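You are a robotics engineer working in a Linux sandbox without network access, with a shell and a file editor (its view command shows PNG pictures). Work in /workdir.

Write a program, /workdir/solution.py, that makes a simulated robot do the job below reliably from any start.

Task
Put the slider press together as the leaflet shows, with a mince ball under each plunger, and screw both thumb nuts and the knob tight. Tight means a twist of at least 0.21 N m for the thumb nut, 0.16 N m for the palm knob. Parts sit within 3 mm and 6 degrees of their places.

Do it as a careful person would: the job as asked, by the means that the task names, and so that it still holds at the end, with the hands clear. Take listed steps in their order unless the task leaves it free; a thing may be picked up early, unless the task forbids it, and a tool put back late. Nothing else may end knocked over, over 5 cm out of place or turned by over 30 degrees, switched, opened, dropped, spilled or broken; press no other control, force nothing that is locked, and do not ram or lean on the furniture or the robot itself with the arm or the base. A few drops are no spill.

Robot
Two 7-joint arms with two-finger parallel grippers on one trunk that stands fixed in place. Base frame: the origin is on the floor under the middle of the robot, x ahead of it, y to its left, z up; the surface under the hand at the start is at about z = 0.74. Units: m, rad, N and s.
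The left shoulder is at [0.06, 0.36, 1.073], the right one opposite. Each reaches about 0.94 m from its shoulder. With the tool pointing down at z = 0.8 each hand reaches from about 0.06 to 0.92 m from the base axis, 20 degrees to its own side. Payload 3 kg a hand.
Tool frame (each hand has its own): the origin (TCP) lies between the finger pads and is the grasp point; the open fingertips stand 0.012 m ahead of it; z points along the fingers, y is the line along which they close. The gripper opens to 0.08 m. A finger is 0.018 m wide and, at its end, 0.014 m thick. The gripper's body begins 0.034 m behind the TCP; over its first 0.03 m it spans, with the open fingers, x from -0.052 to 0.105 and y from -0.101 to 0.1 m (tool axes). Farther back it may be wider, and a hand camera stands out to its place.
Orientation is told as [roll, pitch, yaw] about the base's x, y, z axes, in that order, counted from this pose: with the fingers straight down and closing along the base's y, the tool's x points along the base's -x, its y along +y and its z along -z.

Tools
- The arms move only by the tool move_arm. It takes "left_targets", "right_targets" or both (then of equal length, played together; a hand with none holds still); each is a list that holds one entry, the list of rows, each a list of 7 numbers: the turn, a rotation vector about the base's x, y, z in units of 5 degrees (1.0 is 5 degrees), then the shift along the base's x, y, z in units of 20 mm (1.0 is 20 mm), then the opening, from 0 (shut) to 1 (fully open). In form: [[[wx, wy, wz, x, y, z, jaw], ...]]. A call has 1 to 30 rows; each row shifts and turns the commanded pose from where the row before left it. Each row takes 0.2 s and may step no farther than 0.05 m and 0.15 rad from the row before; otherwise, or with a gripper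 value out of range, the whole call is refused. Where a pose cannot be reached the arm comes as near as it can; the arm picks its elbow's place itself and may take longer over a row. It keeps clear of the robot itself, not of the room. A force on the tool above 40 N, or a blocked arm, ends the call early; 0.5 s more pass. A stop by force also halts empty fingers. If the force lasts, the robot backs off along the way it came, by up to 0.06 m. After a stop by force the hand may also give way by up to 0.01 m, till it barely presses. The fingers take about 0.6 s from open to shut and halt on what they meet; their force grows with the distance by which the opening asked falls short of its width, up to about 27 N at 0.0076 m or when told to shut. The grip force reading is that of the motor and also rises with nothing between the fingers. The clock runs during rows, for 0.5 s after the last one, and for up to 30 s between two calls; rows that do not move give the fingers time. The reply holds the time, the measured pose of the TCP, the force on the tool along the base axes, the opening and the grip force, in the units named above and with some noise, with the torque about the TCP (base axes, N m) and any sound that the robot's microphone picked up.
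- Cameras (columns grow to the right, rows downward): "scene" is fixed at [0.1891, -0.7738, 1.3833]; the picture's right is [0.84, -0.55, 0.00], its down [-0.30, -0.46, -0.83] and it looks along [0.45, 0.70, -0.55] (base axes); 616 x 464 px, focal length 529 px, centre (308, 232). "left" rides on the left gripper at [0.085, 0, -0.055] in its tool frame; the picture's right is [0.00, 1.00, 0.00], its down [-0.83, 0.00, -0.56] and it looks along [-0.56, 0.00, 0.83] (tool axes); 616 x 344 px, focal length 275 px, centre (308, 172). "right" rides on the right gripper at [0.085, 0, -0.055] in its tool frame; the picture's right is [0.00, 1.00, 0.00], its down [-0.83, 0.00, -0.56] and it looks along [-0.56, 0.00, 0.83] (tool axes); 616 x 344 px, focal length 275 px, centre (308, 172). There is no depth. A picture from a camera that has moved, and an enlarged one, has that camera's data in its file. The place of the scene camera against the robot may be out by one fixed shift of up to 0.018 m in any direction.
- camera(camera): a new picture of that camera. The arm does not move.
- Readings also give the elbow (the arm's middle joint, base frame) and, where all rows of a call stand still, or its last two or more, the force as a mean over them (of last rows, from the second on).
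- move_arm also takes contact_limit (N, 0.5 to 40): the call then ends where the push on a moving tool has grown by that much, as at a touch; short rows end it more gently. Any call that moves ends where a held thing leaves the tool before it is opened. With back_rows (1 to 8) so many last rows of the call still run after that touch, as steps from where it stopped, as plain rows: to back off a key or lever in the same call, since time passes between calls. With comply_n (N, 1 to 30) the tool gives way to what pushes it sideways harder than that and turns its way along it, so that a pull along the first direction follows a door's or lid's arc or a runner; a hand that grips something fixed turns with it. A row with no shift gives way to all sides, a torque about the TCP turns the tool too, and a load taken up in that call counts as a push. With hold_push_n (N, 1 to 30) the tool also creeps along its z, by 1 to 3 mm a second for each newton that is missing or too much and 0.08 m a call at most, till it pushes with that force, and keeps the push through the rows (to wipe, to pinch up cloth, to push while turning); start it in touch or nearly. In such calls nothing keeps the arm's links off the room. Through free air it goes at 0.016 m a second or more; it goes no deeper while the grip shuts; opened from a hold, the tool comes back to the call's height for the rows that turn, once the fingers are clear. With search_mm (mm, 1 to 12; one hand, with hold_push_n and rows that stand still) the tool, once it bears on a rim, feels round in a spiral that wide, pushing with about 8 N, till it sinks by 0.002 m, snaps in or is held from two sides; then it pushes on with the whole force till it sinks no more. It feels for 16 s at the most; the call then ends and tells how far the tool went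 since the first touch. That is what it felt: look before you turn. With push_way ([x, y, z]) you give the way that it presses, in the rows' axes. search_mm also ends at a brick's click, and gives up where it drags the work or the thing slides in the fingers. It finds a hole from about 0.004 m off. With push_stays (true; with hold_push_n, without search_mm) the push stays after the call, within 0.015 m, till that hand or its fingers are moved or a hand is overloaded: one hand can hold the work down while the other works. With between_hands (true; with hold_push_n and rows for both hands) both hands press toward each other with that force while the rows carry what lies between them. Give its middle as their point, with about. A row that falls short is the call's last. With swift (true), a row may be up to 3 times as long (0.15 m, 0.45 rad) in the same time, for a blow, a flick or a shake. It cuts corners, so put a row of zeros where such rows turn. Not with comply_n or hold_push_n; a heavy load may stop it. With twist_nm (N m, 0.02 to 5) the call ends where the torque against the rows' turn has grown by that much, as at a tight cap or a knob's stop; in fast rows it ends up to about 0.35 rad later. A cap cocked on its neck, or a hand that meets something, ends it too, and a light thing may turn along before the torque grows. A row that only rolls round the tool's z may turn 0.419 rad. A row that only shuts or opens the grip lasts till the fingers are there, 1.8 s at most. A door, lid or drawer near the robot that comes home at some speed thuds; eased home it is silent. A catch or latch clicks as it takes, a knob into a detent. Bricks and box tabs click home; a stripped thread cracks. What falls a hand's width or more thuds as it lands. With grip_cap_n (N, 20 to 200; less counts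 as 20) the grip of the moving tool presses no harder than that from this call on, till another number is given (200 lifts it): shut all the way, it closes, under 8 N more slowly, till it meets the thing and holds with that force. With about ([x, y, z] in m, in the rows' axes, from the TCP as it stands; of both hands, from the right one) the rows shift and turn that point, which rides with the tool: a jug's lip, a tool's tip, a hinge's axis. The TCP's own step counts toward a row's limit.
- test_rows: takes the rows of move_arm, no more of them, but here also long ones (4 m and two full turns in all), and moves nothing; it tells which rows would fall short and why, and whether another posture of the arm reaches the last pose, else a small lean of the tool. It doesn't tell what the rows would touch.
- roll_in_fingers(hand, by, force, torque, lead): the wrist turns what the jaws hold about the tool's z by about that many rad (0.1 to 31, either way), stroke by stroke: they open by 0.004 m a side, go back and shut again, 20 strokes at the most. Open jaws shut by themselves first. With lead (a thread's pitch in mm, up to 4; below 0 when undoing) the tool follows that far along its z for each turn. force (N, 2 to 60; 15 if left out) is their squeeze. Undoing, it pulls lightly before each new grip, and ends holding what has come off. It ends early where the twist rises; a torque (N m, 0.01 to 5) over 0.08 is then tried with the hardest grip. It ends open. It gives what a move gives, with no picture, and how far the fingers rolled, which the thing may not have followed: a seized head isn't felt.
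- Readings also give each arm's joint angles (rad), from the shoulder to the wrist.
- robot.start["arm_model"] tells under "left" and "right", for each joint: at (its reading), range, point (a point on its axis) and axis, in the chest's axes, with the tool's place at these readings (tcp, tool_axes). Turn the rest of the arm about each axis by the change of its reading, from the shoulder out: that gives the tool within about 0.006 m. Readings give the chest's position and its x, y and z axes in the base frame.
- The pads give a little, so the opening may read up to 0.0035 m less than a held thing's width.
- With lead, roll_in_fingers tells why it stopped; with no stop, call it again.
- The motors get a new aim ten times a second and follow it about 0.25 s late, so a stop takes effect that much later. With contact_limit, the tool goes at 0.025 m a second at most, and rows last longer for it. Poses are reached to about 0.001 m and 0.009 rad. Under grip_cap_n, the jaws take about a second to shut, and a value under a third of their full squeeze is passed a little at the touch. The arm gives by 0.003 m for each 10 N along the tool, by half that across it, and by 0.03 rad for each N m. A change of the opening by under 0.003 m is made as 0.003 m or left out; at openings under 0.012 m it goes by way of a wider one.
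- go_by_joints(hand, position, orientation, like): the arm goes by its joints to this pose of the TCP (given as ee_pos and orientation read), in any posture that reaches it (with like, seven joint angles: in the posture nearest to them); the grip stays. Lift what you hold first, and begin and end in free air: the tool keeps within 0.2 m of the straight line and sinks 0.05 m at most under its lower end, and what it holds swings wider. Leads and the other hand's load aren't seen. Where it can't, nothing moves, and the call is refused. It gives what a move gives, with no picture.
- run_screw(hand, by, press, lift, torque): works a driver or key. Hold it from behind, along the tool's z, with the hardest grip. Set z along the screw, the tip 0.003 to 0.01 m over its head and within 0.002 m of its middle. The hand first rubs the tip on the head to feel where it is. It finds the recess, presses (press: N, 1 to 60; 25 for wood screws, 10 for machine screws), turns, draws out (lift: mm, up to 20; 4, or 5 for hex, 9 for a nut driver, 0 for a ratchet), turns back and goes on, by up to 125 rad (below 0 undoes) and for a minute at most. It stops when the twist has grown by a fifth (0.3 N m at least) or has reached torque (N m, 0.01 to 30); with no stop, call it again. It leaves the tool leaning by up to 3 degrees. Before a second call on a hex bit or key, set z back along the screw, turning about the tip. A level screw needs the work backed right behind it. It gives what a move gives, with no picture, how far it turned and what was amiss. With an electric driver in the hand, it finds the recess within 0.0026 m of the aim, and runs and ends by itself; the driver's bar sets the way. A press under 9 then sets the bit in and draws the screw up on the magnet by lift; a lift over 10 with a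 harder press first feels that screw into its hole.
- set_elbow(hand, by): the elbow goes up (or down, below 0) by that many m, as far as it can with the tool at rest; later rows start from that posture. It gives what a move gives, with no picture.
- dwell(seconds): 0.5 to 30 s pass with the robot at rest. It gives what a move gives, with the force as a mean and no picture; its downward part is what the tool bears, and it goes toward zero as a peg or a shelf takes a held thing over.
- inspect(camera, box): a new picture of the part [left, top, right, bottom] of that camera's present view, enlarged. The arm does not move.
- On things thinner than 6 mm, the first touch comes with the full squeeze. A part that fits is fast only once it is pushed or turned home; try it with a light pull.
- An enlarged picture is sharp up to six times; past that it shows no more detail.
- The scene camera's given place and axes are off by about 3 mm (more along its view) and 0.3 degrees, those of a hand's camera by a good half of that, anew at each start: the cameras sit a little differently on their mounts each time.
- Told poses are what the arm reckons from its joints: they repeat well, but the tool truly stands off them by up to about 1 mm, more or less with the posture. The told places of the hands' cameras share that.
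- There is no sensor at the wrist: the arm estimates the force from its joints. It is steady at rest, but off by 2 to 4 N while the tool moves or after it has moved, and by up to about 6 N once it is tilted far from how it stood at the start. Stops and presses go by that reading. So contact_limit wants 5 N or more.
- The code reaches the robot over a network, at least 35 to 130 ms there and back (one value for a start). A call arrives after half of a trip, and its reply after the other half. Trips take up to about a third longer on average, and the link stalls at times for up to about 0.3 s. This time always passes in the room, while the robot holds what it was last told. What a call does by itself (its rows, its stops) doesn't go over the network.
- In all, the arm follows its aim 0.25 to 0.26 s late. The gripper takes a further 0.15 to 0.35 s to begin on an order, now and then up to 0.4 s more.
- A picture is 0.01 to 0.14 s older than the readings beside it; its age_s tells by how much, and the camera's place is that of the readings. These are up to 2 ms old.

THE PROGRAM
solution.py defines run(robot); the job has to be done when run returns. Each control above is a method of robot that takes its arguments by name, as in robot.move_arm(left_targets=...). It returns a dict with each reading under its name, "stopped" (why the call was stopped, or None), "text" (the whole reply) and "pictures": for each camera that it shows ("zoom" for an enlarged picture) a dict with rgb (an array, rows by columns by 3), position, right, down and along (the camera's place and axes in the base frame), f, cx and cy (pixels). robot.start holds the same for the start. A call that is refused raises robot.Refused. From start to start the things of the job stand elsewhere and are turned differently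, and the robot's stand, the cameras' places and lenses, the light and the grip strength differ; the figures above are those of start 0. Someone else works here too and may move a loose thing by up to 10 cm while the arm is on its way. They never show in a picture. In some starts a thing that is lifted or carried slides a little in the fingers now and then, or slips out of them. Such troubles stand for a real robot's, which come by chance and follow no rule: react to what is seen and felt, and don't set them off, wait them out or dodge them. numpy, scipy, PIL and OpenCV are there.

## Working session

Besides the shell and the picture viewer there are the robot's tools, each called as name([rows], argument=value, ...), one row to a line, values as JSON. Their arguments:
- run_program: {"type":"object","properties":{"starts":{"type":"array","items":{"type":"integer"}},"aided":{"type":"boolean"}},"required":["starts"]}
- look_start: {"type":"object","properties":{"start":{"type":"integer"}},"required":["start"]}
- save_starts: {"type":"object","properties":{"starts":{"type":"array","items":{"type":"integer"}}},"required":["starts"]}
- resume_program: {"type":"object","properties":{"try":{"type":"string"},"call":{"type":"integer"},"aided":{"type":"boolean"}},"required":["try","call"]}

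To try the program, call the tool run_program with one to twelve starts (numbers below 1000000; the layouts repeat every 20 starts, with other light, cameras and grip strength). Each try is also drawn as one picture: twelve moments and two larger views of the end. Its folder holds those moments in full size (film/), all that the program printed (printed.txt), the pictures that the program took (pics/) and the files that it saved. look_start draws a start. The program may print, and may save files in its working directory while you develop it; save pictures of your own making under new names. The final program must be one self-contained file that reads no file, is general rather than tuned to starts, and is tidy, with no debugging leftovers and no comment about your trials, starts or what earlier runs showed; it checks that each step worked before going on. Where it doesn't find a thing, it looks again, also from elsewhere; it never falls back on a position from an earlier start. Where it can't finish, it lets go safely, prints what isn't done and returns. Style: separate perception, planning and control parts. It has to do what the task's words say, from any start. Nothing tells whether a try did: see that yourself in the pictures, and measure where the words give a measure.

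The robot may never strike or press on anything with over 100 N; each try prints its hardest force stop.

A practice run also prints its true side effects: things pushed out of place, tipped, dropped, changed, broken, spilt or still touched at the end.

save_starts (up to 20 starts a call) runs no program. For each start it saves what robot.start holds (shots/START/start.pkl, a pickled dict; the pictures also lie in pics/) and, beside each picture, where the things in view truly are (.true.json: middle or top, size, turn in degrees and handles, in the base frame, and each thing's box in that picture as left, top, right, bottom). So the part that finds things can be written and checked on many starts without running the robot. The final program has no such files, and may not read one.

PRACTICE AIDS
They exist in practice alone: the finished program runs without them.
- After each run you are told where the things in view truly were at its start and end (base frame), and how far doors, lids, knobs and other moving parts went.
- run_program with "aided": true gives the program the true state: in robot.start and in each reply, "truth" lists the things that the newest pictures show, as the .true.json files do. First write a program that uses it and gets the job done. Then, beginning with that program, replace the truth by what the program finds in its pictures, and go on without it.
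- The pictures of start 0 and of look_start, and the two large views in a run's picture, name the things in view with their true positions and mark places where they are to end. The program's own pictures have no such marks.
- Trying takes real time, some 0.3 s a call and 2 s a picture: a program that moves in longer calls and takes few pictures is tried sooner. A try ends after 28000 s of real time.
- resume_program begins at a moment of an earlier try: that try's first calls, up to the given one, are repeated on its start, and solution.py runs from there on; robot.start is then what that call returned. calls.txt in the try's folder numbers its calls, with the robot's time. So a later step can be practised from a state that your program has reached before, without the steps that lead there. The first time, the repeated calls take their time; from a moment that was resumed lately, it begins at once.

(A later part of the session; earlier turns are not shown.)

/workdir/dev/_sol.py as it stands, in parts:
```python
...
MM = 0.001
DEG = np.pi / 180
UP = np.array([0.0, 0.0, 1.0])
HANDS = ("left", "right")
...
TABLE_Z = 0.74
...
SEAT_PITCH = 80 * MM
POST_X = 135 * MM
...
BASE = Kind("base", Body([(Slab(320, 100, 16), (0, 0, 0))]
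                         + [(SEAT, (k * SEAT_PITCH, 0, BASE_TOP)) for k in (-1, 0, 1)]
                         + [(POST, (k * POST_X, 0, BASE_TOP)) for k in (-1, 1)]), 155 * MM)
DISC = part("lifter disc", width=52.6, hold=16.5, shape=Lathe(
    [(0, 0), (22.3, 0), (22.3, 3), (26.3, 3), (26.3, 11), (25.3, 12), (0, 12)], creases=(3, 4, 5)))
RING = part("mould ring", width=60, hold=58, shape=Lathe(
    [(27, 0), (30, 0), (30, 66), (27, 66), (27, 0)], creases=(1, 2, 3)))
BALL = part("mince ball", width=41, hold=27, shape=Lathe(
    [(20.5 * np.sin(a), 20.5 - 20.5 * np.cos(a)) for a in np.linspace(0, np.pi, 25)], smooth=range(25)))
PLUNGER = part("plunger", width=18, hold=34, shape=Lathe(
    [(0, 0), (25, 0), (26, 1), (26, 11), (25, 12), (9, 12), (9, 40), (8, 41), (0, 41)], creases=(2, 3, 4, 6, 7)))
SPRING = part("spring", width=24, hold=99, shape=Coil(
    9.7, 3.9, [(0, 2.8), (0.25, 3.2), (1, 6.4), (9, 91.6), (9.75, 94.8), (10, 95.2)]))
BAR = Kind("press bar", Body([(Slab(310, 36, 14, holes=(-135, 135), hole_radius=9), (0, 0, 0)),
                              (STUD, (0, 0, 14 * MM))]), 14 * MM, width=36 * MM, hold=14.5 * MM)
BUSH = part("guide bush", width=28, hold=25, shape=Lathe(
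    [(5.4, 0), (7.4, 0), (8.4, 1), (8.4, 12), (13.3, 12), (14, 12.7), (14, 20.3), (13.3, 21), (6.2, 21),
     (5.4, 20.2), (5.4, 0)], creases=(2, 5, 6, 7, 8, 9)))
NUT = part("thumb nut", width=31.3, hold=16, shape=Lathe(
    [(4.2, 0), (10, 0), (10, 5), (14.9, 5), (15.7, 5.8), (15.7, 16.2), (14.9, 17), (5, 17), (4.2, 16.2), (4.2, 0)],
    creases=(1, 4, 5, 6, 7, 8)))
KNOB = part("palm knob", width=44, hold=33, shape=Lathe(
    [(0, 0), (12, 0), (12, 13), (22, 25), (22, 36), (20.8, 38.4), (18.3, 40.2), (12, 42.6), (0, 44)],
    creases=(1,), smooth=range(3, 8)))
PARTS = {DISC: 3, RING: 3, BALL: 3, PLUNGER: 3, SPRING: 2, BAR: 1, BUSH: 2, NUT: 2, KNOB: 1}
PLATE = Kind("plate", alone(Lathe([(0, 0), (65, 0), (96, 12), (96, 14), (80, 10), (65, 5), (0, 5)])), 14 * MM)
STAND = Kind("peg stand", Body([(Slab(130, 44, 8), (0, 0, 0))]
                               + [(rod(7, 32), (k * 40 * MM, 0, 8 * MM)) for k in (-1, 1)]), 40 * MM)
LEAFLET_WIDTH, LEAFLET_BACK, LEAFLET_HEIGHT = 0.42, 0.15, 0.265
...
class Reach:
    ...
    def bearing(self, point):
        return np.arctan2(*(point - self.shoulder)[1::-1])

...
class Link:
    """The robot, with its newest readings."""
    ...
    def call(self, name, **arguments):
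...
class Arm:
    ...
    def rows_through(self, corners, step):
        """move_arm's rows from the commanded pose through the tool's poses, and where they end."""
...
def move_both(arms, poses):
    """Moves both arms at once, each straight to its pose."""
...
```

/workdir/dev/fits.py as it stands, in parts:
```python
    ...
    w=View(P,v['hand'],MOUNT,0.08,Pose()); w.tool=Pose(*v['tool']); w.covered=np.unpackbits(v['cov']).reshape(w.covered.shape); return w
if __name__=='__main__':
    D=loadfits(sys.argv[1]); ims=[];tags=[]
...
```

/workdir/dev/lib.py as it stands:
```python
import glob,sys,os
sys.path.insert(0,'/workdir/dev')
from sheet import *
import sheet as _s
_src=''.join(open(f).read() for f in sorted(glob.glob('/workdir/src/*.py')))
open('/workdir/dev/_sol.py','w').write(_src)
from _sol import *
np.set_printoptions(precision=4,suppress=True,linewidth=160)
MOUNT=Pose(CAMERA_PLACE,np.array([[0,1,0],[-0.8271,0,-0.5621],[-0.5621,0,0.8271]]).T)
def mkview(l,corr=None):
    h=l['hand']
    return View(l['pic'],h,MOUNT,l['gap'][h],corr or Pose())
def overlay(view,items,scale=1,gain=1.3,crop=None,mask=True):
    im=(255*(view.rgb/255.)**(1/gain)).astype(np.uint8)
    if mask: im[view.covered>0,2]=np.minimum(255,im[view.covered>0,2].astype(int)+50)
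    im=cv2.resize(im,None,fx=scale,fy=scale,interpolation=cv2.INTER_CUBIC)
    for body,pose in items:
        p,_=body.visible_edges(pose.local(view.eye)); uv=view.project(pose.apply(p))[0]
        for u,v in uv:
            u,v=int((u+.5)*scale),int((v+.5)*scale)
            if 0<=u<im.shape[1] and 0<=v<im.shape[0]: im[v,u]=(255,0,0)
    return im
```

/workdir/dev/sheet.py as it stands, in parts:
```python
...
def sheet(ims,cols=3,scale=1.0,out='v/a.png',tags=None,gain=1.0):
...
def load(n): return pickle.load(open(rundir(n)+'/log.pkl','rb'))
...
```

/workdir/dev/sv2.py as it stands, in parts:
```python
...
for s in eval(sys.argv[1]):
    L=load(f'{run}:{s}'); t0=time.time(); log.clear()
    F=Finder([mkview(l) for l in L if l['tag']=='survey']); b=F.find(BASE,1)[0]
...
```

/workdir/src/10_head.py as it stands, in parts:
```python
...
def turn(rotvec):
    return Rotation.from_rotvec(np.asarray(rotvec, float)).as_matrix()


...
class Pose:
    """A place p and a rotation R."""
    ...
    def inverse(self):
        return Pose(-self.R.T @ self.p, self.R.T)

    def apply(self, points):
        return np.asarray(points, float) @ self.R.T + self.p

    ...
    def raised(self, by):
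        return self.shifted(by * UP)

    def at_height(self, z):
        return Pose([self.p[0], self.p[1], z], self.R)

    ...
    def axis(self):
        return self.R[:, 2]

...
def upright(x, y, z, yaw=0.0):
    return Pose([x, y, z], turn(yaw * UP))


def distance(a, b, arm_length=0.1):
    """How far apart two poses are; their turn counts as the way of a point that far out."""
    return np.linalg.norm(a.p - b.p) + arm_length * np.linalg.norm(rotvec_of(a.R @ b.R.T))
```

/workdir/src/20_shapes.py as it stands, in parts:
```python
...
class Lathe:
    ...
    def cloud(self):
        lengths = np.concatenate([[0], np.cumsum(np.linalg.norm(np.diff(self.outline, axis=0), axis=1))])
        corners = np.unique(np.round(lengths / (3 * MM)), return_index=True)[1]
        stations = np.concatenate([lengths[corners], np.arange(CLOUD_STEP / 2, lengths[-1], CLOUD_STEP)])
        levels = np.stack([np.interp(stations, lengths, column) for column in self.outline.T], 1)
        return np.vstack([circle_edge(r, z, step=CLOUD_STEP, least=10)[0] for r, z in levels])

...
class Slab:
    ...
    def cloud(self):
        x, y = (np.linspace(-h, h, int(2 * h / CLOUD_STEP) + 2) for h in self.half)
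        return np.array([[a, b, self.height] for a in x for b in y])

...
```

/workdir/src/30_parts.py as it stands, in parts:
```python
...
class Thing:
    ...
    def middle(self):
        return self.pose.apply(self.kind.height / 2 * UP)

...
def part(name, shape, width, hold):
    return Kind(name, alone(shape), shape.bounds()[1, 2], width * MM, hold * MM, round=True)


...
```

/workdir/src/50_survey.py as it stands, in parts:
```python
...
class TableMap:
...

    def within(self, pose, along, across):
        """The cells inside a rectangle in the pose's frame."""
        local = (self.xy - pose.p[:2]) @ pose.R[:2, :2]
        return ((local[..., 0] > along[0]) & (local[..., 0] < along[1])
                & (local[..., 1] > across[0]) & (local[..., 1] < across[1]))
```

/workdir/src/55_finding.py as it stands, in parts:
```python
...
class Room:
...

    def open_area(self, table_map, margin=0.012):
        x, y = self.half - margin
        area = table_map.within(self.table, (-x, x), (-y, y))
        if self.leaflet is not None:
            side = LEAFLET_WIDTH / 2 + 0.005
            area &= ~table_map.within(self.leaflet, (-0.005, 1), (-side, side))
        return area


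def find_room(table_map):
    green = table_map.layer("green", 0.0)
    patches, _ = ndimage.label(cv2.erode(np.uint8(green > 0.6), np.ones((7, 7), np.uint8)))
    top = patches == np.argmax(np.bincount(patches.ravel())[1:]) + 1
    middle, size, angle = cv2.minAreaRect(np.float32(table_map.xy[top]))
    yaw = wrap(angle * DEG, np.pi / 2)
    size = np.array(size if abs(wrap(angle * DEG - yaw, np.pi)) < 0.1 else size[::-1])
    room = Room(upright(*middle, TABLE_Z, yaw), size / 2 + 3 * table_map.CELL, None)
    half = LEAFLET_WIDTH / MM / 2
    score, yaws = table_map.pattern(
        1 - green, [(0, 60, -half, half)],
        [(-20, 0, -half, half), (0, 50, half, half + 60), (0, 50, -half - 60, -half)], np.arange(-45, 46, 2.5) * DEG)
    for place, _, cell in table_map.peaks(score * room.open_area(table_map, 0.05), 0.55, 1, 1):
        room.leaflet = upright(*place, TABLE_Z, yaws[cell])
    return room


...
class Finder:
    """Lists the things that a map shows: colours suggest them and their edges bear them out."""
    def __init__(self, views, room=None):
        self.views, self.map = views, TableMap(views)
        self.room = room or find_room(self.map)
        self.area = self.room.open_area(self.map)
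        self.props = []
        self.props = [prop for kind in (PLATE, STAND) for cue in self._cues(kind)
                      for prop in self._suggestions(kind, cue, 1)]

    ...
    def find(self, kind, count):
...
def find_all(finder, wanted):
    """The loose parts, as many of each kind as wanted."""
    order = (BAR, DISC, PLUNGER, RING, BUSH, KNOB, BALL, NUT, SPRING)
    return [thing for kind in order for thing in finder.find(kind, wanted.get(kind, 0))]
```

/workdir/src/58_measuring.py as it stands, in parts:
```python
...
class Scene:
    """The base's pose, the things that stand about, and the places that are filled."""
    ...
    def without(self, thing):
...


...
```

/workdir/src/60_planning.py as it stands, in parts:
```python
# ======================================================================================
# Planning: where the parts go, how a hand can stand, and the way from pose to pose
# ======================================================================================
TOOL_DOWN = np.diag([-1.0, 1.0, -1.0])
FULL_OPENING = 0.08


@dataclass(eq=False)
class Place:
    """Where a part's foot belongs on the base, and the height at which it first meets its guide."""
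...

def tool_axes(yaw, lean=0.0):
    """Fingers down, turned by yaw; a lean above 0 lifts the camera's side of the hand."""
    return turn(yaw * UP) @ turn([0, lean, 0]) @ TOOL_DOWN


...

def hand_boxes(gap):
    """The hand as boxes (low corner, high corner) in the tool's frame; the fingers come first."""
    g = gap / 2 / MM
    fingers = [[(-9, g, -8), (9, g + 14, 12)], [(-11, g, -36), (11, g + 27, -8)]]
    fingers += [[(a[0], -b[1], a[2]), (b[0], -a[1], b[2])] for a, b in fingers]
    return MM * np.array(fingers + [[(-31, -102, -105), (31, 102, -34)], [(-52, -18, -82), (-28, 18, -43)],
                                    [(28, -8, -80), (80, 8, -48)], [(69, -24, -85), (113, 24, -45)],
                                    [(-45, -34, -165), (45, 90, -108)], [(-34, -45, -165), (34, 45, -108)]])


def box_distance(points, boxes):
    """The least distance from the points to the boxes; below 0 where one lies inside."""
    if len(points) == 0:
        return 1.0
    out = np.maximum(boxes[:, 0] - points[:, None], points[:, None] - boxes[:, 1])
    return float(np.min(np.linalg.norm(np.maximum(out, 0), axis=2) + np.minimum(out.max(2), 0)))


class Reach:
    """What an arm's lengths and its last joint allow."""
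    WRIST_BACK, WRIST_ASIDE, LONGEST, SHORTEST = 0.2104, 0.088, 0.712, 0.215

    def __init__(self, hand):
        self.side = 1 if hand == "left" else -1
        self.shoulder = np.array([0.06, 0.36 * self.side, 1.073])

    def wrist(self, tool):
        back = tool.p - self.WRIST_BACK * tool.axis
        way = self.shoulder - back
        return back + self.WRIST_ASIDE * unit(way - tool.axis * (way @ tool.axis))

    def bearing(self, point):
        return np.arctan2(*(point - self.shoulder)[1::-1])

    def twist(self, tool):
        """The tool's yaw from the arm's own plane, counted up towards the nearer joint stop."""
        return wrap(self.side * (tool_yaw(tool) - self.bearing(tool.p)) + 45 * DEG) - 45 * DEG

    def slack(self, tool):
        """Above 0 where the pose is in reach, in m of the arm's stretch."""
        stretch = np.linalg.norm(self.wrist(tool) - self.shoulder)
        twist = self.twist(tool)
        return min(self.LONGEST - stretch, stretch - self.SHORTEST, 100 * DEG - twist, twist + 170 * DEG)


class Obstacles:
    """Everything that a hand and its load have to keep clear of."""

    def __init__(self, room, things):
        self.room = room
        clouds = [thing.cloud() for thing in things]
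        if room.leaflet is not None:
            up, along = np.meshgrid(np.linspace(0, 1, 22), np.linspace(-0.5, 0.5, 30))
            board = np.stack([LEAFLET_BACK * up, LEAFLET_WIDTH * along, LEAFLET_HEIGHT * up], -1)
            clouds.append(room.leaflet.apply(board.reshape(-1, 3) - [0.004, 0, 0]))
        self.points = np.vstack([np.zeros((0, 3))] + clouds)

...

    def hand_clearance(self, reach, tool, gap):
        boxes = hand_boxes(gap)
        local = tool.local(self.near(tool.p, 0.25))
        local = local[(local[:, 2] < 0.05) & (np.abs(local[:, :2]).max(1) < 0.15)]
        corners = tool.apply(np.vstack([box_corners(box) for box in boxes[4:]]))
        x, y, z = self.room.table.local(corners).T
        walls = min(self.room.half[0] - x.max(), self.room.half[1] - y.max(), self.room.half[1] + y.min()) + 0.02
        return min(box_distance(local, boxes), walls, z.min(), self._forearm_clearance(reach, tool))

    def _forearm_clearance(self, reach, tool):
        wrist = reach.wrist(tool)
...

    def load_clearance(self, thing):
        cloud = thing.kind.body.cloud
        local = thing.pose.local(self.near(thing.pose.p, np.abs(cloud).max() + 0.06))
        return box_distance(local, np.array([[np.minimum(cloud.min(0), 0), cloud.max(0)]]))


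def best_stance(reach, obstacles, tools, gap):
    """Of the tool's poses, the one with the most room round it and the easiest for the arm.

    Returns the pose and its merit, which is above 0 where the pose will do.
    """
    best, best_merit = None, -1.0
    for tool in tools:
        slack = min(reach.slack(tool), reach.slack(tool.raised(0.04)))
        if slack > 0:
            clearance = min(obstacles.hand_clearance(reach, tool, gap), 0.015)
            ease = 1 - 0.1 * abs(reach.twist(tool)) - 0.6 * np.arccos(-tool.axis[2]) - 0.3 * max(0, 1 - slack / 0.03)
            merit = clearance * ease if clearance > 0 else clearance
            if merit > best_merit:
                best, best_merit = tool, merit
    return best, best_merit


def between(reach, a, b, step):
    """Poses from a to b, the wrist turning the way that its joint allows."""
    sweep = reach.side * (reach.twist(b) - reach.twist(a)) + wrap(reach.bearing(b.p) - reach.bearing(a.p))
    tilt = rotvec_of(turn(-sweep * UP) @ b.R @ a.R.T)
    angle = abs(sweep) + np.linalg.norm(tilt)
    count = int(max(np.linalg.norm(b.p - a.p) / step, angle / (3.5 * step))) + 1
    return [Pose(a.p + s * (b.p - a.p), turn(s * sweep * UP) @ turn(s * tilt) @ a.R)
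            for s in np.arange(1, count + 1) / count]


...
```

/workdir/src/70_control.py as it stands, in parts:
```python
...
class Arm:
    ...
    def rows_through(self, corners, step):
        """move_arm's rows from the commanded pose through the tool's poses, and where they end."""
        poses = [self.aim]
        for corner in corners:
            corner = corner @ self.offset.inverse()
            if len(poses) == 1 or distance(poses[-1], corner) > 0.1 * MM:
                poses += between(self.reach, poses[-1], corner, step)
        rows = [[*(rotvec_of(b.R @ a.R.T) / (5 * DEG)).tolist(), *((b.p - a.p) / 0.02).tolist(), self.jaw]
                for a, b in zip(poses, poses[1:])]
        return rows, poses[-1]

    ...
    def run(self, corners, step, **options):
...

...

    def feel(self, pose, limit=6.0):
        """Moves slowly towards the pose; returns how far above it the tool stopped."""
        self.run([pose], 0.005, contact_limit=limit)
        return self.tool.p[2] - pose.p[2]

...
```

```bash
cd /workdir && python3 - <<'E'
def sub(f,a,b):
    s=open(f).read(); assert s.count(a)==1,(f,a,s.count(a)); open(f,'w').write(s.replace(a,b))
f='src/50_survey.py'
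s=open(f).read(); i=s.index('\n    def within(self'); open(f,'w').write(s[:i])
f='src/55_finding.py'
sub(f,'''    def open_area(self, table_map, margin=0.012):
        x, y = self.half - margin
        area = table_map.within(self.table, (-x, x), (-y, y))
        if self.leaflet is not None:
            side = LEAFLET_WIDTH / 2 + 0.005
            area &= ~table_map.within(self.leaflet, (-0.005, 1), (-side, side))
        return area
''','''    def is_open(self, xy, margin=0.012):
        """Which spots lie on the table, and not under or behind the leaflet."""
        def local(pose):
            return (xy - pose.p[:2]) @ pose.R[:2, :2]

        area = np.all(np.abs(local(self.table)) < self.half - margin, -1)
        if self.leaflet is not None:
            back, aside = np.moveaxis(local(self.leaflet), -1, 0)
            area &= (back < -0.005) | (np.abs(aside) > LEAFLET_WIDTH / 2 + 0.005)
        return area
''')
sub(f,'room.open_area(table_map, 0.05)','room.is_open(table_map.xy, 0.05)')
sub(f,'self.room.open_area(self.map)','self.room.is_open(self.map.xy)')
f='src/60_planning.py'
s=open(f).read()
i=s.index('@dataclass(eq=False)\nclass Place'); j=s.index('def tool_axes')
s=s[:i]+s[j:]
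s=s.replace('# Planning: where the parts go, how a hand can stand, and the way from pose to pose','# Planning: how a hand can stand, and the way from pose to pose')
s=s.replace('FULL_OPENING = 0.08\n','FULL_OPENING = 0.08\nAMPLE_ROOM = 0.015\n')
open(f,'w').write(s)
sub(f,'''    """What an arm's lengths and its last joint allow."""
    WRIST_BACK, WRIST_ASIDE, LONGEST, SHORTEST = 0.2104, 0.088, 0.712, 0.215

    def __init__(self, hand):
        self.side = 1 if hand == "left" else -1
        self.shoulder = np.array([0.06, 0.36 * self.side, 1.073])
''','''    """What an arm's lengths, its last joint and the other arm at rest allow."""
    WRIST_BACK, WRIST_ASIDE, LONGEST, SHORTEST = 0.2104, 0.088, 0.712, 0.215
    RESTS = {1: np.array([0.33, 0.38, 1.15]), -1: np.array([0.33, -0.42, 1.15])}

    def __init__(self, hand):
        self.hand, self.side = hand, 1 if hand == "left" else -1
        self.shoulder = np.array([0.06, 0.36 * self.side, 1.073])
        self.rest = Pose(self.RESTS[self.side], tool_axes(0))
        self.failed = []
''')
sub(f,'''        return min(self.LONGEST - stretch, stretch - self.SHORTEST, 100 * DEG - twist, twist + 170 * DEG)
''','''        apart = np.linalg.norm((tool.p - self.RESTS[-self.side])[:2]) - 0.27
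        return min(self.LONGEST - stretch, stretch - self.SHORTEST, 100 * DEG - twist, twist + 170 * DEG, apart)

    def has_failed_near(self, tool):
        return any(distance(tool, pose.at_height(tool.p[2])) < 0.05 for pose in self.failed)
''')
sub(f,'''    def __init__(self, room, things):
        self.room = room
        clouds = [thing.cloud() for thing in things]
''','''    def __init__(self, scene):
        self.room = room = scene.room
        clouds = [thing.cloud() for thing in scene.things()]
''')
sub(f,"self.points = np.vstack([np.zeros((0, 3))] + clouds)","self.points = np.vstack(clouds)")
s=open(f).read()
i=s.index('    best, best_merit = None, -1.0\n'); j=s.index('def between')
s=s[:i]+'''    easy = []
    for tool in tools:
        slack = min(reach.slack(tool), reach.slack(tool.raised(0.04)))
        if slack > 0 and not reach.has_failed_near(tool):
            strain = 0.1 * abs(reach.twist(tool)) + 0.4 * np.arccos(-tool.axis[2]) + 0.3 * max(0, 1 - slack / 0.03)
            easy.append((max(1 - strain, 0.1), tool))
    best, best_merit = None, 0.0
    for ease, tool in sorted(easy, key=lambda entry: -entry[0]):
        if ease * AMPLE_ROOM <= best_merit:
            break
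        merit = ease * min(obstacles.hand_clearance(reach, tool, gap), AMPLE_ROOM)
        if merit > best_merit:
            best, best_merit = tool, merit
    return best, best_merit


'''+s[j:]
s=s.replace("Returns the pose and its merit, which is above 0 where the pose will do.","Returns the pose and its merit, or None and 0 where none will do.")
open(f,'w').write(s)
E
cat > src/62_choosing.py <<'E'


# ======================================================================================
# Planning: where the parts go, which hand takes which, and what has to be moved first
# ======================================================================================

@dataclass(eq=False)
class Place:
    """Where a part belongs on the base. The heights are those of the part's foot.

    It ends at foot, first meets its guide at mouth, and is lowered to stop, or till the TCP is
    at floor.
    """
    kind: Kind
    x: float
    foot: float
    mouth: float
    stop: float
    floor: float

    def pose(self, base, height=None, spin=0.0):
        return base @ upright(self.x, 0, self.foot if height is None else height, spin)

    def release_height(self, grip):
        return max(self.stop, self.floor - grip.inverse().p[2])


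def leaflet_steps():
    """The leaflet's steps in their order, each with its places."""
    seats, posts = [k * SEAT_PITCH for k in (0, -1, 1)], [-POST_X, POST_X]
    steps = [(DISC, seats, 18, 21, 17, 0), (RING, seats, 18, 30, 17, 0), (BALL, seats, 30, 84, 0, 98.5),
             (PLUNGER, seats, 70.5, 84, 71.5, 0), (SPRING, posts, 18, 155, 18, 124),
             (BAR, [0], 116, 155, 116.5, 0), (BUSH, posts, 117.5, 155, 118.5, 0),
             (NUT, posts, 138.5, 155, 146, 0), (KNOB, [0], 129.5, 141.5, 135, 0)]
    return [[Place(kind, x, *(np.array(heights) * MM)) for x in xs] for kind, xs, *heights in steps]


def spins_of(kind):
    """The turns about its axis that make no difference to a part."""
    return np.arange(-180, 180, 7.5 if kind.round else 180) * DEG


def opening_to_take(kind):
    return min(kind.width + 0.016, FULL_OPENING)


def opening_to_leave(kind):
    return kind.width + 0.008


def holds(thing):
    """Groups of the tool's poses on a thing, the plainest first, each with the thing's pose.

    Within a group the thing sits alike in the fingers.
    """
    kind, pose = thing.kind, thing.pose
    if pose.tilt < 45 * DEG:
        for lean in np.array([0, -15, 15, -30]) * DEG:
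            yield pose, [pose @ Pose(kind.hold * UP, tool_axes(spin, lean)) for spin in spins_of(kind)]
        return
    for end in (pose, pose @ Pose(kind.height * UP, turn([np.pi, 0, 0]))):
        point = end.apply((kind.height - 0.011) * UP) + 0.005 * UP
        yield end, [Pose(point, tool_axes(np.arctan2(end.axis[1], end.axis[0]), 43 * DEG))]


@dataclass
class Way:
    """How a hand takes a thing: the thing's pose, the tool's, and how good that is."""
    reach: Reach
    thing: Thing
    pose: Pose
    grasp: Pose
    merit: float

    @property
    def grip(self):
        return self.grasp.inverse() @ self.pose


class Planner:
    GOOD = 0.007

    def __init__(self, scene, reaches):
        self.scene, self.reaches = scene, reaches
        self._ways, self._obstacles = {}, {}

    def supposing(self, **changes):
        return Planner(replace(self.scene, **changes), self.reaches)

    def obstacles(self, without=None):
        if without not in self._obstacles:
            self._obstacles[without] = Obstacles(self.scene.without(without))
        return self._obstacles[without]

    def ways_to_take(self, thing):
        """Each hand's ways, from the plainest hold up to the first good one."""
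        if thing not in self._ways:
            ways = self._ways[thing] = []
            for reach in self.reaches:
                for pose, tools in holds(thing):
                    grasp, merit = best_stance(reach, self.obstacles(thing), tools, opening_to_take(thing.kind))
                    if merit > 0.0015:
                        ways.append(Way(reach, thing, pose, grasp, merit))
                    if merit > self.GOOD and pose.tilt < 45 * DEG:
                        break
        return self._ways[thing]

    def stance(self, reach, kind, grip, pose, without=None):
        """The best pose of the tool that holds a part in this pose, whatever the part's spin."""
        tools = [pose @ upright(0, 0, 0, spin) @ grip.inverse() for spin in spins_of(kind)]
        return best_stance(reach, self.obstacles(without), tools, opening_to_leave(kind))

    def direct_way(self, thing, place):
        """The best way to take the thing straight to the place, or None."""
        best = None
        for way in self.ways_to_take(thing):
            end = place.pose(self.scene.base, place.release_height(way.grip))
            tool, room = self.stance(way.reach, place.kind, way.grip, end, thing)
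            if tool is not None:
                across = sum(max(0, -way.reach.side * pose.p[1]) for pose in (way.grasp, tool))
                lean = np.arccos(-tool.axis[2])
                merit = min(way.merit, 0.010) + 2 * min(room, 0.005) - 0.01 * across - 0.012 * lean
                if best is None or merit > best.merit:
                    best = replace(way, merit=merit)
        return best

    def next_fitting(self, places):
        """Shares the step's loose parts out among its places. Returns a way and its place."""
        things = [thing for thing in self.scene.loose if thing.kind is places[0].kind][:len(places)]
        ways = {(thing, place): self.direct_way(thing, place) for thing in things for place in places}
        pairs = max((list(zip(things, order)) for order in permutations(places, len(things))),
                    key=lambda pairs: sum(ways[pair].merit + 1 for pair in pairs if ways[pair]))
        for pair in sorted(pairs, key=lambda pair: places.index(pair[1])):
            if ways[pair]:
                return ways[pair], pair[1]
        return None

    def free_spots(self, thing):
        """Upright poses for the thing on the open table, the nearest first."""
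        kind, room = thing.kind, self.scene.room
        grid = np.stack(np.meshgrid(np.arange(0.27, 0.8, 0.02), np.arange(-0.55, 0.5, 0.02)), -1).reshape(-1, 2)
        yaws = [0.0] if kind.round else thing.pose.yaw + np.array([0, 30, -30, 60, -60, 90]) * DEG
        for xy in grid[np.argsort(np.linalg.norm(grid - thing.middle[:2], axis=1))]:
            for yaw in yaws:
                there = Thing(kind, upright(*xy, TABLE_Z, yaw))
                if (self.obstacles(thing).load_clearance(there) > 0.018
                        and room.is_open(there.cloud()[:, :2], 0.03).all()):
                    yield there
                    break

    def parking(self, thing, serves):
        """A way to take the thing, and a pose on the table for it that serves; or None.

        serves is asked with the planner and the thing as they would be then.
        """
        ways, tried = sorted(self.ways_to_take(thing), key=lambda way: -way.merit), []
        for there in self.free_spots(thing) if ways else ():
            if any(np.linalg.norm(there.pose.p - spot) < 0.05 for spot in tried):
                continue
            tried.append(there.pose.p)
            for way in ways:
                if self.stance(way.reach, thing.kind, way.grip, there.pose, thing)[1] > 0.005:
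                    if serves(self.supposing(loose=self.scene.without(thing).loose + [there]), there):
                        return way, there.pose
                    break
        return None

    def next_detour(self, places):
        """Where no part can go straight to a place: moves the part, or what is in its way."""
        things = [thing for thing in self.scene.loose if thing.kind is places[0].kind]

        def can_go(planner, thing):
            return any(planner.direct_way(thing, place) for place in places)

        for thing in things:
            if move := self.parking(thing, can_go):
                return move
        for thing in things:
            spots = [thing.middle] + [place.pose(self.scene.base).p for place in places]
            for other in self.scene.loose:
                if other is not thing and np.linalg.norm(other.middle - spots, axis=1).min() < 0.2:
                    helps = can_go if self.ways_to_take(thing) else Planner.ways_to_take
                    if helps(self.supposing(loose=self.scene.without(other).loose), thing):
                        if move := self.parking(other, lambda planner, _: helps(planner, thing)):
                            return move
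        return None

    def next_rescue(self, steps):
        """Moves a part that the growing press would shut in before its step comes."""
        for index, step in enumerate(steps):
            built = [place for earlier in steps[:index] for place in earlier]

            def stays_free(planner, thing):
                ways = planner.supposing(loose=[thing], done=built).ways_to_take(thing)
                return any(way.merit > 0.004 for way in ways)

            for thing in self.scene.loose if any(place not in self.scene.done for place in built) else ():
                near = np.linalg.norm(thing.middle - self.scene.base.p) < 0.3
                if thing.kind is step[0].kind and near and not stays_free(self, thing):
                    if move := self.parking(thing, stays_free):
                        return move
        return None
E
python3 - <<'E'
def sub(f,a,b):
    s=open(f).read(); assert s.count(a)==1,(f,a,s.count(a)); open(f,'w').write(s.replace(a,b))
f='/workdir/src/70_control.py'
sub(f,'''            if len(poses) == 1 or distance(poses[-1], corner) > 0.1 * MM:
                poses += between(self.reach, poses[-1], corner, step)
''','''            if len(poses) == 1 or distance(poses[-1], corner) > 0.1 * MM:
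                pause = poses[-1:] if len(poses) > 1 else []
                poses += pause + between(self.reach, poses[-1], corner, step)
''')
sub(f,'''    def feel(self, pose, limit=6.0):
        """Moves slowly towards the pose; returns how far above it the tool stopped."""
        self.run([pose], 0.005, contact_limit=limit)
''','''    def feel(self, pose, step=0.005):
        """Moves slowly towards the pose till it touches; returns how far above it the tool is."""
        self.run([pose], step, contact_limit=6)
''')
E
cat > dev/pl1.py <<'E'
# offline planning test on cached scenes
from lib import *
import time,_sol
def scene_of(s,run='5'):
    fn=f'/workdir/dev/scene_{s}.pkl'
    K={k.name:k for k in list(PARTS)+[PLATE,STAND]}
    if not os.path.exists(fn):
        L=load(f'{run}:{s}')
        F=Finder([mkview(l) for l in L if l['tag']=='survey']); b=F.find(BASE,1)[0]; T=find_all(F,PARTS)
        pickle.dump((F.room,b.pose,[(t.kind.name,t.pose) for t in F.props],[(t.kind.name,t.pose) for t in T]),open(fn,'wb'))
    r,b,p,l=pickle.load(open(fn,'rb'))
    return Scene(r,b,[Thing(K[n],q) for n,q in p],[Thing(K[n],q) for n,q in l],[])
if __name__=='__main__':
  for s in eval(sys.argv[1]):
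    sc=scene_of(s); R=[Reach(h) for h in HANDS]; steps=leaflet_steps(); t0=time.time(); out=[]; tmax=0
    for step in steps:
        for n in range(10):
            places=[p for p in step if p not in sc.done]
            if not places: break
            t1=time.time()
            P=Planner(sc,R); tag='RESCUE'; mv=P.next_rescue(steps) if n==0 or last=='RESCUE' else None; f=None
            if not mv:
                f=P.next_fitting(places); tag='DETOUR'
                if not f: mv=P.next_detour(places)
            tmax=max(tmax,time.time()-t1); last=tag
            if f:
                w,p=f; tool,room=P.stance(w.reach,p.kind,w.grip,p.pose(sc.base,p.release_height(w.grip)),w.thing)
                pm=[x.merit for x in P.ways_to_take(w.thing) if x.grasp is w.grasp][0]; lean=np.arccos(-w.grasp.axis[2])/DEG
                out.append(f"{p.kind.name.split()[-1][:3]}{w.reach.hand[0].upper()}"+(f"({pm/MM:.0f},{room/MM:.1f})" if pm<.006 or room<(.0015 if p.kind in (BALL,SPRING) else .003) else '')+(f"^{lean:.0f}" if lean>5 else '')); sc.loose.remove(w.thing); sc.done.append(p)
            elif mv:
                w,pose=mv; out.append(f"[{tag} {w.thing.kind.name} {w.reach.hand[0]} {w.thing.pose.p[:2].round(2)}->{pose.p[:2].round(2)}]"); w.thing.pose=pose
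            else: out.append(f'STUCK {places[0].kind.name} {[t.pose.p.round(2) for t in sc.loose if t.kind is places[0].kind]}'); sc.done+=places; sc.loose=[t for t in sc.loose if t.kind is not places[0].kind]; break
    print(s,' '.join(out),'t%.0f/%.1f'%(time.time()-t0,tmax),flush=True)
E
mv src/80_job.py dev/80_old.py; (python3 dev/pl1.py "range(0,6)" > /tmp/a.txt 2>&1 & sleep 1; python3 dev/pl1.py "range(6,12)" > /tmp/b.txt 2>&1; wait); cat /tmp/a.txt /tmp/b.txt
```

```text
0 [RESCUE press bar l [ 0.45 -0.04]->[0.49 0.29]] disL disL(15,1.8) disR(15,1.8) rinL rinL rinR balR balR balR pluL pluL pluR sprR sprR barL busL(15,1.5) busR(15,1.5) nutL nutR knoR t12/2.7
/workdir/dev/_sol.py:1153: RuntimeWarning: invalid value encountered in arccos
  strain = 0.1 * abs(reach.twist(tool)) + 0.4 * np.arccos(-tool.axis[2]) + 0.3 * max(0, 1 - slack / 0.03)
1 disL disL(15,1.8) disR(6,1.8) rinL rinL rinR balR balR balR pluL pluL^15 pluR sprR STUCK spring [array([ 0.64, -0.36,  0.75])] STUCK press bar [array([ 0.42, -0.14,  0.74])] busL(15,1.5) busR(15,1.5) nutL nutR knoR^30 t14/3.4
2 disL disR(12,1.8) disL(15,1.8) rinL rinR rinL balR balR balR pluL pluR pluL sprR sprR [DETOUR palm knob r [ 0.32 -0.17]->[ 0.33 -0.23]] barR^15 busR(7,0.7)^15 busL(15,1.5) nutR nutL knoR t12/1.8
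3 [RESCUE press bar r [ 0.52 -0.08]->[ 0.79 -0.37]] disL disL(15,0.9) disL(15,1.8) rinL rinL rinL balR balR balR pluL pluR^15 pluL sprR sprR barR busR(11,1.5) busL(15,1.5) nutR nutR knoR t18/3.6
4 [RESCUE press bar l [ 0.52 -0.13]->[0.55 0.23]] disL disL(13,1.8) disR(15,1.7) rinL rinL rinR balR balR balR pluL pluL pluR sprR sprR^15 barL busL(15,1.5) busR(15,1.5) nutR nutR knoR t10/2.9
5 disL disL(13,1.7) disL(15,0.9) rinL rinL rinR balR balR balR pluL pluL pluL sprR sprR barR(6,13.4) busL(15,1.5) busR(15,1.5) nutL nutR knoR t8/1.1
6 [RESCUE press bar r [0.48 0.03]->[ 0.75 -0.15]] disL disL(15,1.8) disL(15,0.9) rinL rinL rinL balR balL(5,2.4) balR pluL pluL pluL sprL sprR barR busL(15,1.5) busL(15,1.5) nutL nutR knoL t13/2.8
7 [RESCUE press bar r [ 0.48 -0.06]->[ 0.49 -0.49]] disL disL(12,2.7)^15 disL(15,1.8) rinL rinR rinL balR balR balR pluL pluR pluL sprR STUCK spring [array([ 0.54, -0.35,  0.76])] barR busR(15,1.5) busL(15,1.5) nutR nutL knoR t14/3.7
8 disL disL(15,1.8) disL(15,0.9) rinL rinL rinR balR(10,1.3)^15 balR balR pluL pluL pluR sprR sprR barR(5,13.3) busL(14,1.5) busR(15,1.5) nutL nutR knoR t9/1.3
/workdir/dev/_sol.py:1153: RuntimeWarning: invalid value encountered in arccos
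  strain = 0.1 * abs(reach.twist(tool)) + 0.4 * np.arccos(-tool.axis[2]) + 0.3 * max(0, 1 - slack / 0.03)
9 [RESCUE press bar r [ 0.41 -0.05]->[ 0.33 -0.49]] disL disL(14,1.8) disL^15 rinL rinL rinR balR balR balR pluL pluL^15 pluL sprR sprR barR busL(15,1.5) busR(11,1.5) nutL nutR knoR^15 t15/3.7
10 disL disL(15,1.2) STUCK lifter disc [array([0.27, 0.27, 0.74])] rinL rinR rinL balR(2,0.8)^30 balR balR pluL pluR pluL sprR sprR STUCK press bar [array([ 0.36, -0.11,  0.74])] busR(14,1.5) busL(15,1.5) nutR(6,10.7)^15 nutR^15 knoR t9/1.1
11 [RESCUE press bar l [ 0.43 -0.12]->[0.65 0.23]] disL disL(15,1.8) [DETOUR lifter disc l [0.39 0.3 ]->[0.39 0.31]] disL(15,0.9) rinL rinL rinR balR(9,1.3)^15 balR(8,0.9)^15 balR pluL pluL^15 pluL sprR sprR barR^15 busL(14,1.4) busR(15,1.4) nutR nutR STUCK palm knob [] t10/2.9
```

```bash
cd /workdir && python3 - <<'E'
def sub(f,a,b):
    s=open(f).read(); assert s.count(a)==1,(f,a,s.count(a)); open(f,'w').write(s.replace(a,b))
f='/workdir/src/60_planning.py'
sub(f,'''                                    [(-45, -34, -165), (45, 90, -108)], [(-34, -45, -165), (34, 45, -108)]])
''','''                                    [(-32, -32, -165), (32, 90, -108)]])
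''')
sub(f,'''def box_distance(points, boxes):
    """The least distance from the points to the boxes; below 0 where one lies inside."""
    if len(points) == 0:
        return 1.0
    out = np.maximum(boxes[:, 0] - points[:, None], points[:, None] - boxes[:, 1])
    return float(np.min(np.linalg.norm(np.maximum(out, 0), axis=2) + np.minimum(out.max(2), 0)))
''','''def outside_boxes(points, boxes):
    """How far each point lies outside each box, along each axis."""
    return np.maximum(boxes[:, 0] - points[:, None], points[:, None] - boxes[:, 1])


def outside_wrist(points):
    """The same for the round link behind the hand."""
    beside = np.hypot(points[:, 0], points[:, 1]) - 0.045
    return np.stack([beside, np.minimum(beside, 0), np.abs(points[:, 2] + 0.1365) - 0.0285], 1)[:, None]


def least_distance(outside):
    """Below 0 where a point lies inside."""
    return float(np.min(np.linalg.norm(np.maximum(outside, 0), axis=2) + np.minimum(outside.max(2), 0), initial=1.0))
''')
sub(f,'''    def hand_clearance(self, reach, tool, gap):
''','''    def hand_clearance(self, reach, tool, gap, ahead=1.0):
        """The least room round the hand; room ahead of it counts so many times over."""
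''')
sub(f,'''        return min(box_distance(local, boxes), walls, z.min(), self._forearm_clearance(reach, tool))
''','''        outside = np.hstack([outside_boxes(local, boxes), outside_wrist(local)]) * [1, 1, ahead]
        return min(least_distance(outside), walls, ahead * z.min(), self._forearm_clearance(reach, tool))
''')
sub(f,"return box_distance(local, np.array([[np.minimum(cloud.min(0), 0), cloud.max(0)]]))","return least_distance(outside_boxes(local, np.array([[np.minimum(cloud.min(0), 0), cloud.max(0)]])))")
sub(f,"obstacles.hand_clearance(reach, tool, gap), AMPLE_ROOM)","obstacles.hand_clearance(reach, tool, gap, ahead=4), AMPLE_ROOM)")
sub(f,"0.4 * np.arccos(-tool.axis[2])","0.4 * lean_of(tool)")
sub(f,'''def hand_boxes(gap):''','''def lean_of(tool):
    return np.pi - tool.tilt


def hand_boxes(gap):''')
sub('/workdir/src/62_choosing.py','''                lean = np.arccos(-tool.axis[2])
                merit = min(way.merit, 0.010) + 2 * min(room, 0.005) - 0.01 * across - 0.012 * lean
''','''                merit = min(way.merit, 0.010) + 2 * min(room, 0.005) - 0.01 * across - 0.012 * lean_of(tool)
''')
E
cat > dev/map.py <<'E'
from pl1 import *
def draw(sc,extra=()):
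    im=np.full((400,640,3),255,np.uint8); px=lambda p:(int(330-p[1]*480),int(470-p[0]*480))
    O=Obstacles(sc)
    for p in O.points[np.argsort(O.points[:,2])]:
        h=(p[2]-.74)/.16; cv2.circle(im,px(p),1,(int(min(255,255*h)),int(max(0,170-170*h)),int(max(0,255-255*h))),-1)
    for t in sc.loose: cv2.putText(im,t.kind.name.split()[-1][:3],px(t.middle),0,.35,(0,0,0),1,cv2.LINE_AA)
    c=sc.room.table.apply([[a*sc.room.half[0],b*sc.room.half[1],0] for a,b in((1,1),(1,-1),(-1,-1),(-1,1))]); cv2.polylines(im,[np.int32([px(p) for p in c])],True,(0,0,0))
    return im
if __name__=='__main__':
    S=eval(sys.argv[1]); sheet([draw(scene_of(s)) for s in S],2,1,tags=S)
E
cd /workdir && python3 dev/map.py "[1,7,10,3]"
```

```text
(no output)
```

View /workdir/v/a.png

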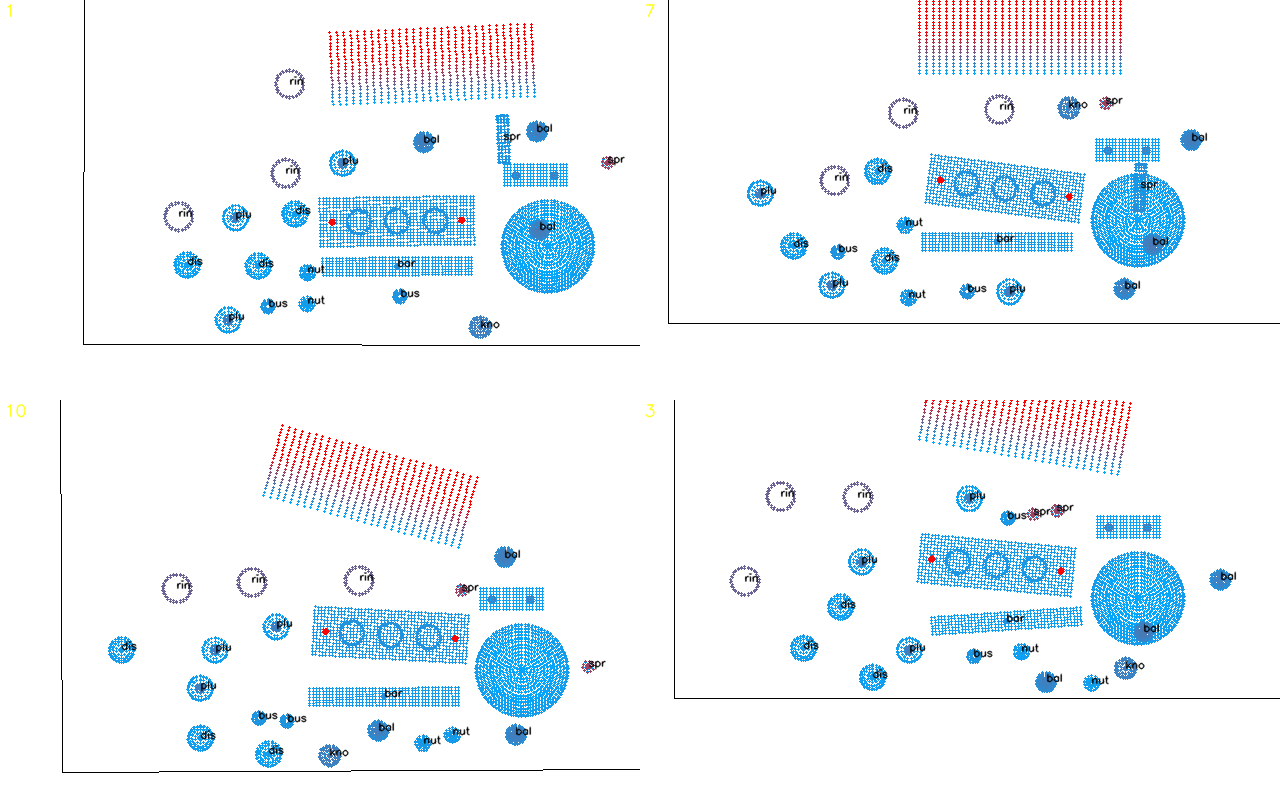

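```bash
cd /workdir && cat > dev/e5.py <<'E'

import pickle
def run(robot):
    link=Link(robot); arms=[Arm(link,h) for h in HANDS]
    move_both(arms,[a.reach.rest for a in arms])
    out=[]
    for arm in arms:
        s=arm.reach.side
        pts=[(x,y) for x in (0.23,0.28,0.34) for y in (0.45,0.36,0.28,0.2,0.1,0,-0.1,-0.2)]+[(0.45,-0.2),(0.6,-0.2),(0.7,-0.1),(0.78,0.1),(0.82,0.35),(0.85,0.4)]
        for x,y in pts:
            for yaw in (-135,-90,-45,0,45,90):
                g=Pose([x,y*s,0.756],tool_axes(s*yaw*DEG+arm.reach.bearing(np.array([x,y*s,0]))))
                rows,_=arm.rows_through([g.at_height(1.0),g],0.15)
                t=link.call('test_rows',**{arm.hand+'_targets':[rows]})['text']
                out.append((arm.hand,x,y,yaw,arm.reach.slack(g),len(rows),t))
    pickle.dump((out,robot.start['arm_model']),open('out.pkl','wb'))
E
cat src/*.py dev/e5.py > solution.py
```

```text
(no output)
```

run_program(starts=[10], aided=true)

```text
start 10: the program ran to its end; ended at 49 s after 363 calls; force stops 0; side effects: none; picture: runs/008_start10/film.png
truly, at the start (base frame, m): press base middle [0.49, -0.126, 0.817], turned -93.0 degrees; lifter disc middle [0.244, 0.13, 0.746], turned -89.0 degrees; mould ring middle [0.602, -0.062, 0.773], turned -14.0 degrees; mince ball middle [0.29, -0.106, 0.76], turned 10.0 degrees; plunger middle [0.509, 0.115, 0.761], turned -43.0 degrees; lifter disc middle [0.461, 0.438, 0.746], turned 55.0 degrees; mould ring middle [0.601, 0.166, 0.773], turned 70.0 degrees; mince ball middle [0.282, -0.387, 0.76], turned 178.0 degrees; plunger middle [0.381, 0.273, 0.761], turned -65.0 degrees; lifter disc middle [0.277, 0.273, 0.746], turned 138.0 degrees; mould ring middle [0.588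, 0.323, 0.773], turned 173.0 degrees; mince ball middle [0.652, -0.364, 0.76], turned 154.0 degrees; plunger middle [0.461, 0.243, 0.761], turned 80.0 degrees; press bar middle [0.361, -0.115, 0.753], turned -90.0 degrees; press spring middle [0.583, -0.275, 0.789], turned -76.0 degrees; guide bush middle [0.319, 0.151, 0.75], turned 9.0 degrees
truly, at the end (base frame, m): press base middle [0.49, -0.126, 0.817], turned -93.0 degrees; lifter disc middle [0.244, 0.13, 0.746], turned -89.0 degrees; mould ring middle [0.602, -0.062, 0.773], turned -14.0 degrees; mince ball middle [0.29, -0.106, 0.76], turned 10.0 degrees; plunger middle [0.509, 0.115, 0.761], turned -43.0 degrees; lifter disc middle [0.461, 0.438, 0.746], turned 55.0 degrees; mould ring middle [0.601, 0.166, 0.773], turned 70.0 degrees; mince ball middle [0.282, -0.387, 0.76], turned 178.0 degrees; plunger middle [0.381, 0.273, 0.761], turned -65.0 degrees; lifter disc middle [0.277, 0.273, 0.746], turned 138.0 degrees; mould ring middle [0.588, 0.323, 0.773], turned 173.0 degrees; mince ball middle [0.652, -0.364, 0.76], turned 154.0 degrees; plunger middle [0.461, 0.243, 0.761], turned 80.0 degrees; press bar middle [0.361, -0.115, 0.753], turned -90.0 degrees; press spring middle [0.583, -0.275, 0.789], turned -76.0 degrees; guide bush middle [0.319, 0.151, 0.75], turned 9.0 degrees
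```

```bash
cd /workdir && python3 - <<'E'
import pickle,collections
out,am=pickle.load(open('runs/008_start10/out.pkl','rb'))
for h in ('left','right'):
    print(h)
    d=collections.defaultdict(str)
    for hand,x,y,yaw,sl,n,t in out:
        if hand==h: ok='every row is in reach' in t; d[x,y]+=('.' if ok and sl>0 else 'o' if ok else 'X' if sl>0 else '-')
    for x in sorted({k[0] for k in d}): print(x,' '.join(f'{y}:{v}' for (a,y),v in d.items() if a==x))
seen=set()
for o in out:
    if 'every row is in' not in o[-1] and o[4]>0:
        import re
        k=re.sub(r'[-\d.]+','',o[-1])
        if k not in seen and len(seen)<7: seen.add(k); print(o)
for j in am['left']['joints'] if 'joints' in am['left'] else am['left'].items(): print(j)
E
```

```text
left
0.23 0.45:------ 0.36:------ 0.28:------ 0.2:------ 0.1:...... 0:...... -0.1:...... -0.2:oooooo
0.28 0.45:------ 0.36:------ 0.28:------ 0.2:oooooo 0.1:...... 0:...... -0.1:...... -0.2:oooooo
0.34 0.45:...... 0.36:...... 0.28:...... 0.2:...... 0.1:...... 0:...... -0.1:...... -0.2:oooooo
0.45 -0.2:oooooo
0.6 -0.2:......
0.7 -0.1:......
0.78 0.1:......
0.82 0.35:......
0.85 0.4:......
right
0.23 0.45:------ 0.36:------ 0.28:------ 0.2:------ 0.1:...... 0:...... -0.1:...... -0.2:oooooo
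0.28 0.45:------ 0.36:------ 0.28:------ 0.2:oooooo 0.1:...... 0:...... -0.1:...... -0.2:oooooo
0.34 0.45:...... 0.36:...... 0.28:...... 0.2:...... 0.1:...... 0:...... -0.1:...... -0.2:oooooo
0.45 -0.2:oooooo
0.6 -0.2:......
0.7 -0.1:......
0.78 0.1:......
0.82 0.35:......
0.85 0.4:......
('at', [0.34575, -0.12113, 0.10542, 2.30977, 0.01588, 0.95278, 0.44209])
('range', [[-2.86234, 2.86234], [-1.72788, 1.72788], [-2.86234, 2.86234], [0.10472, 3.03687], [-2.86234, 2.86234], [-0.57596, 3.12414], [-3.64774, 2.07694]])
('point', [[0.06, 0.36, 0.0], [0.06, 0.36, 0.0], [0.0241, 0.3729, 0.3137], [0.0978, 0.3372, 0.3236], [0.4233, 0.1819, 0.1681], [0.4233, 0.1819, 0.1681], [0.5028, 0.1443, 0.0611]])
('axis', [[0.0, 0.0, -1.0], [0.339, 0.9408, 0.0], [0.1136, -0.0409, -0.9927], [0.4354, 0.9001, 0.0127], [-0.7366, 0.3481, 0.5799], [0.4271, 0.9042, -0.0003], [0.0006, 0.0, 1.0]])
('slides', [False, False, False, False, False, False, False])
('tcp', [0.5028, 0.1443, -0.0389])
('tool_axes', [[-1.0, -0.0007, 0.0006], [-0.0007, 1.0, 0.0], [-0.0006, 0.0, -1.0]])
```

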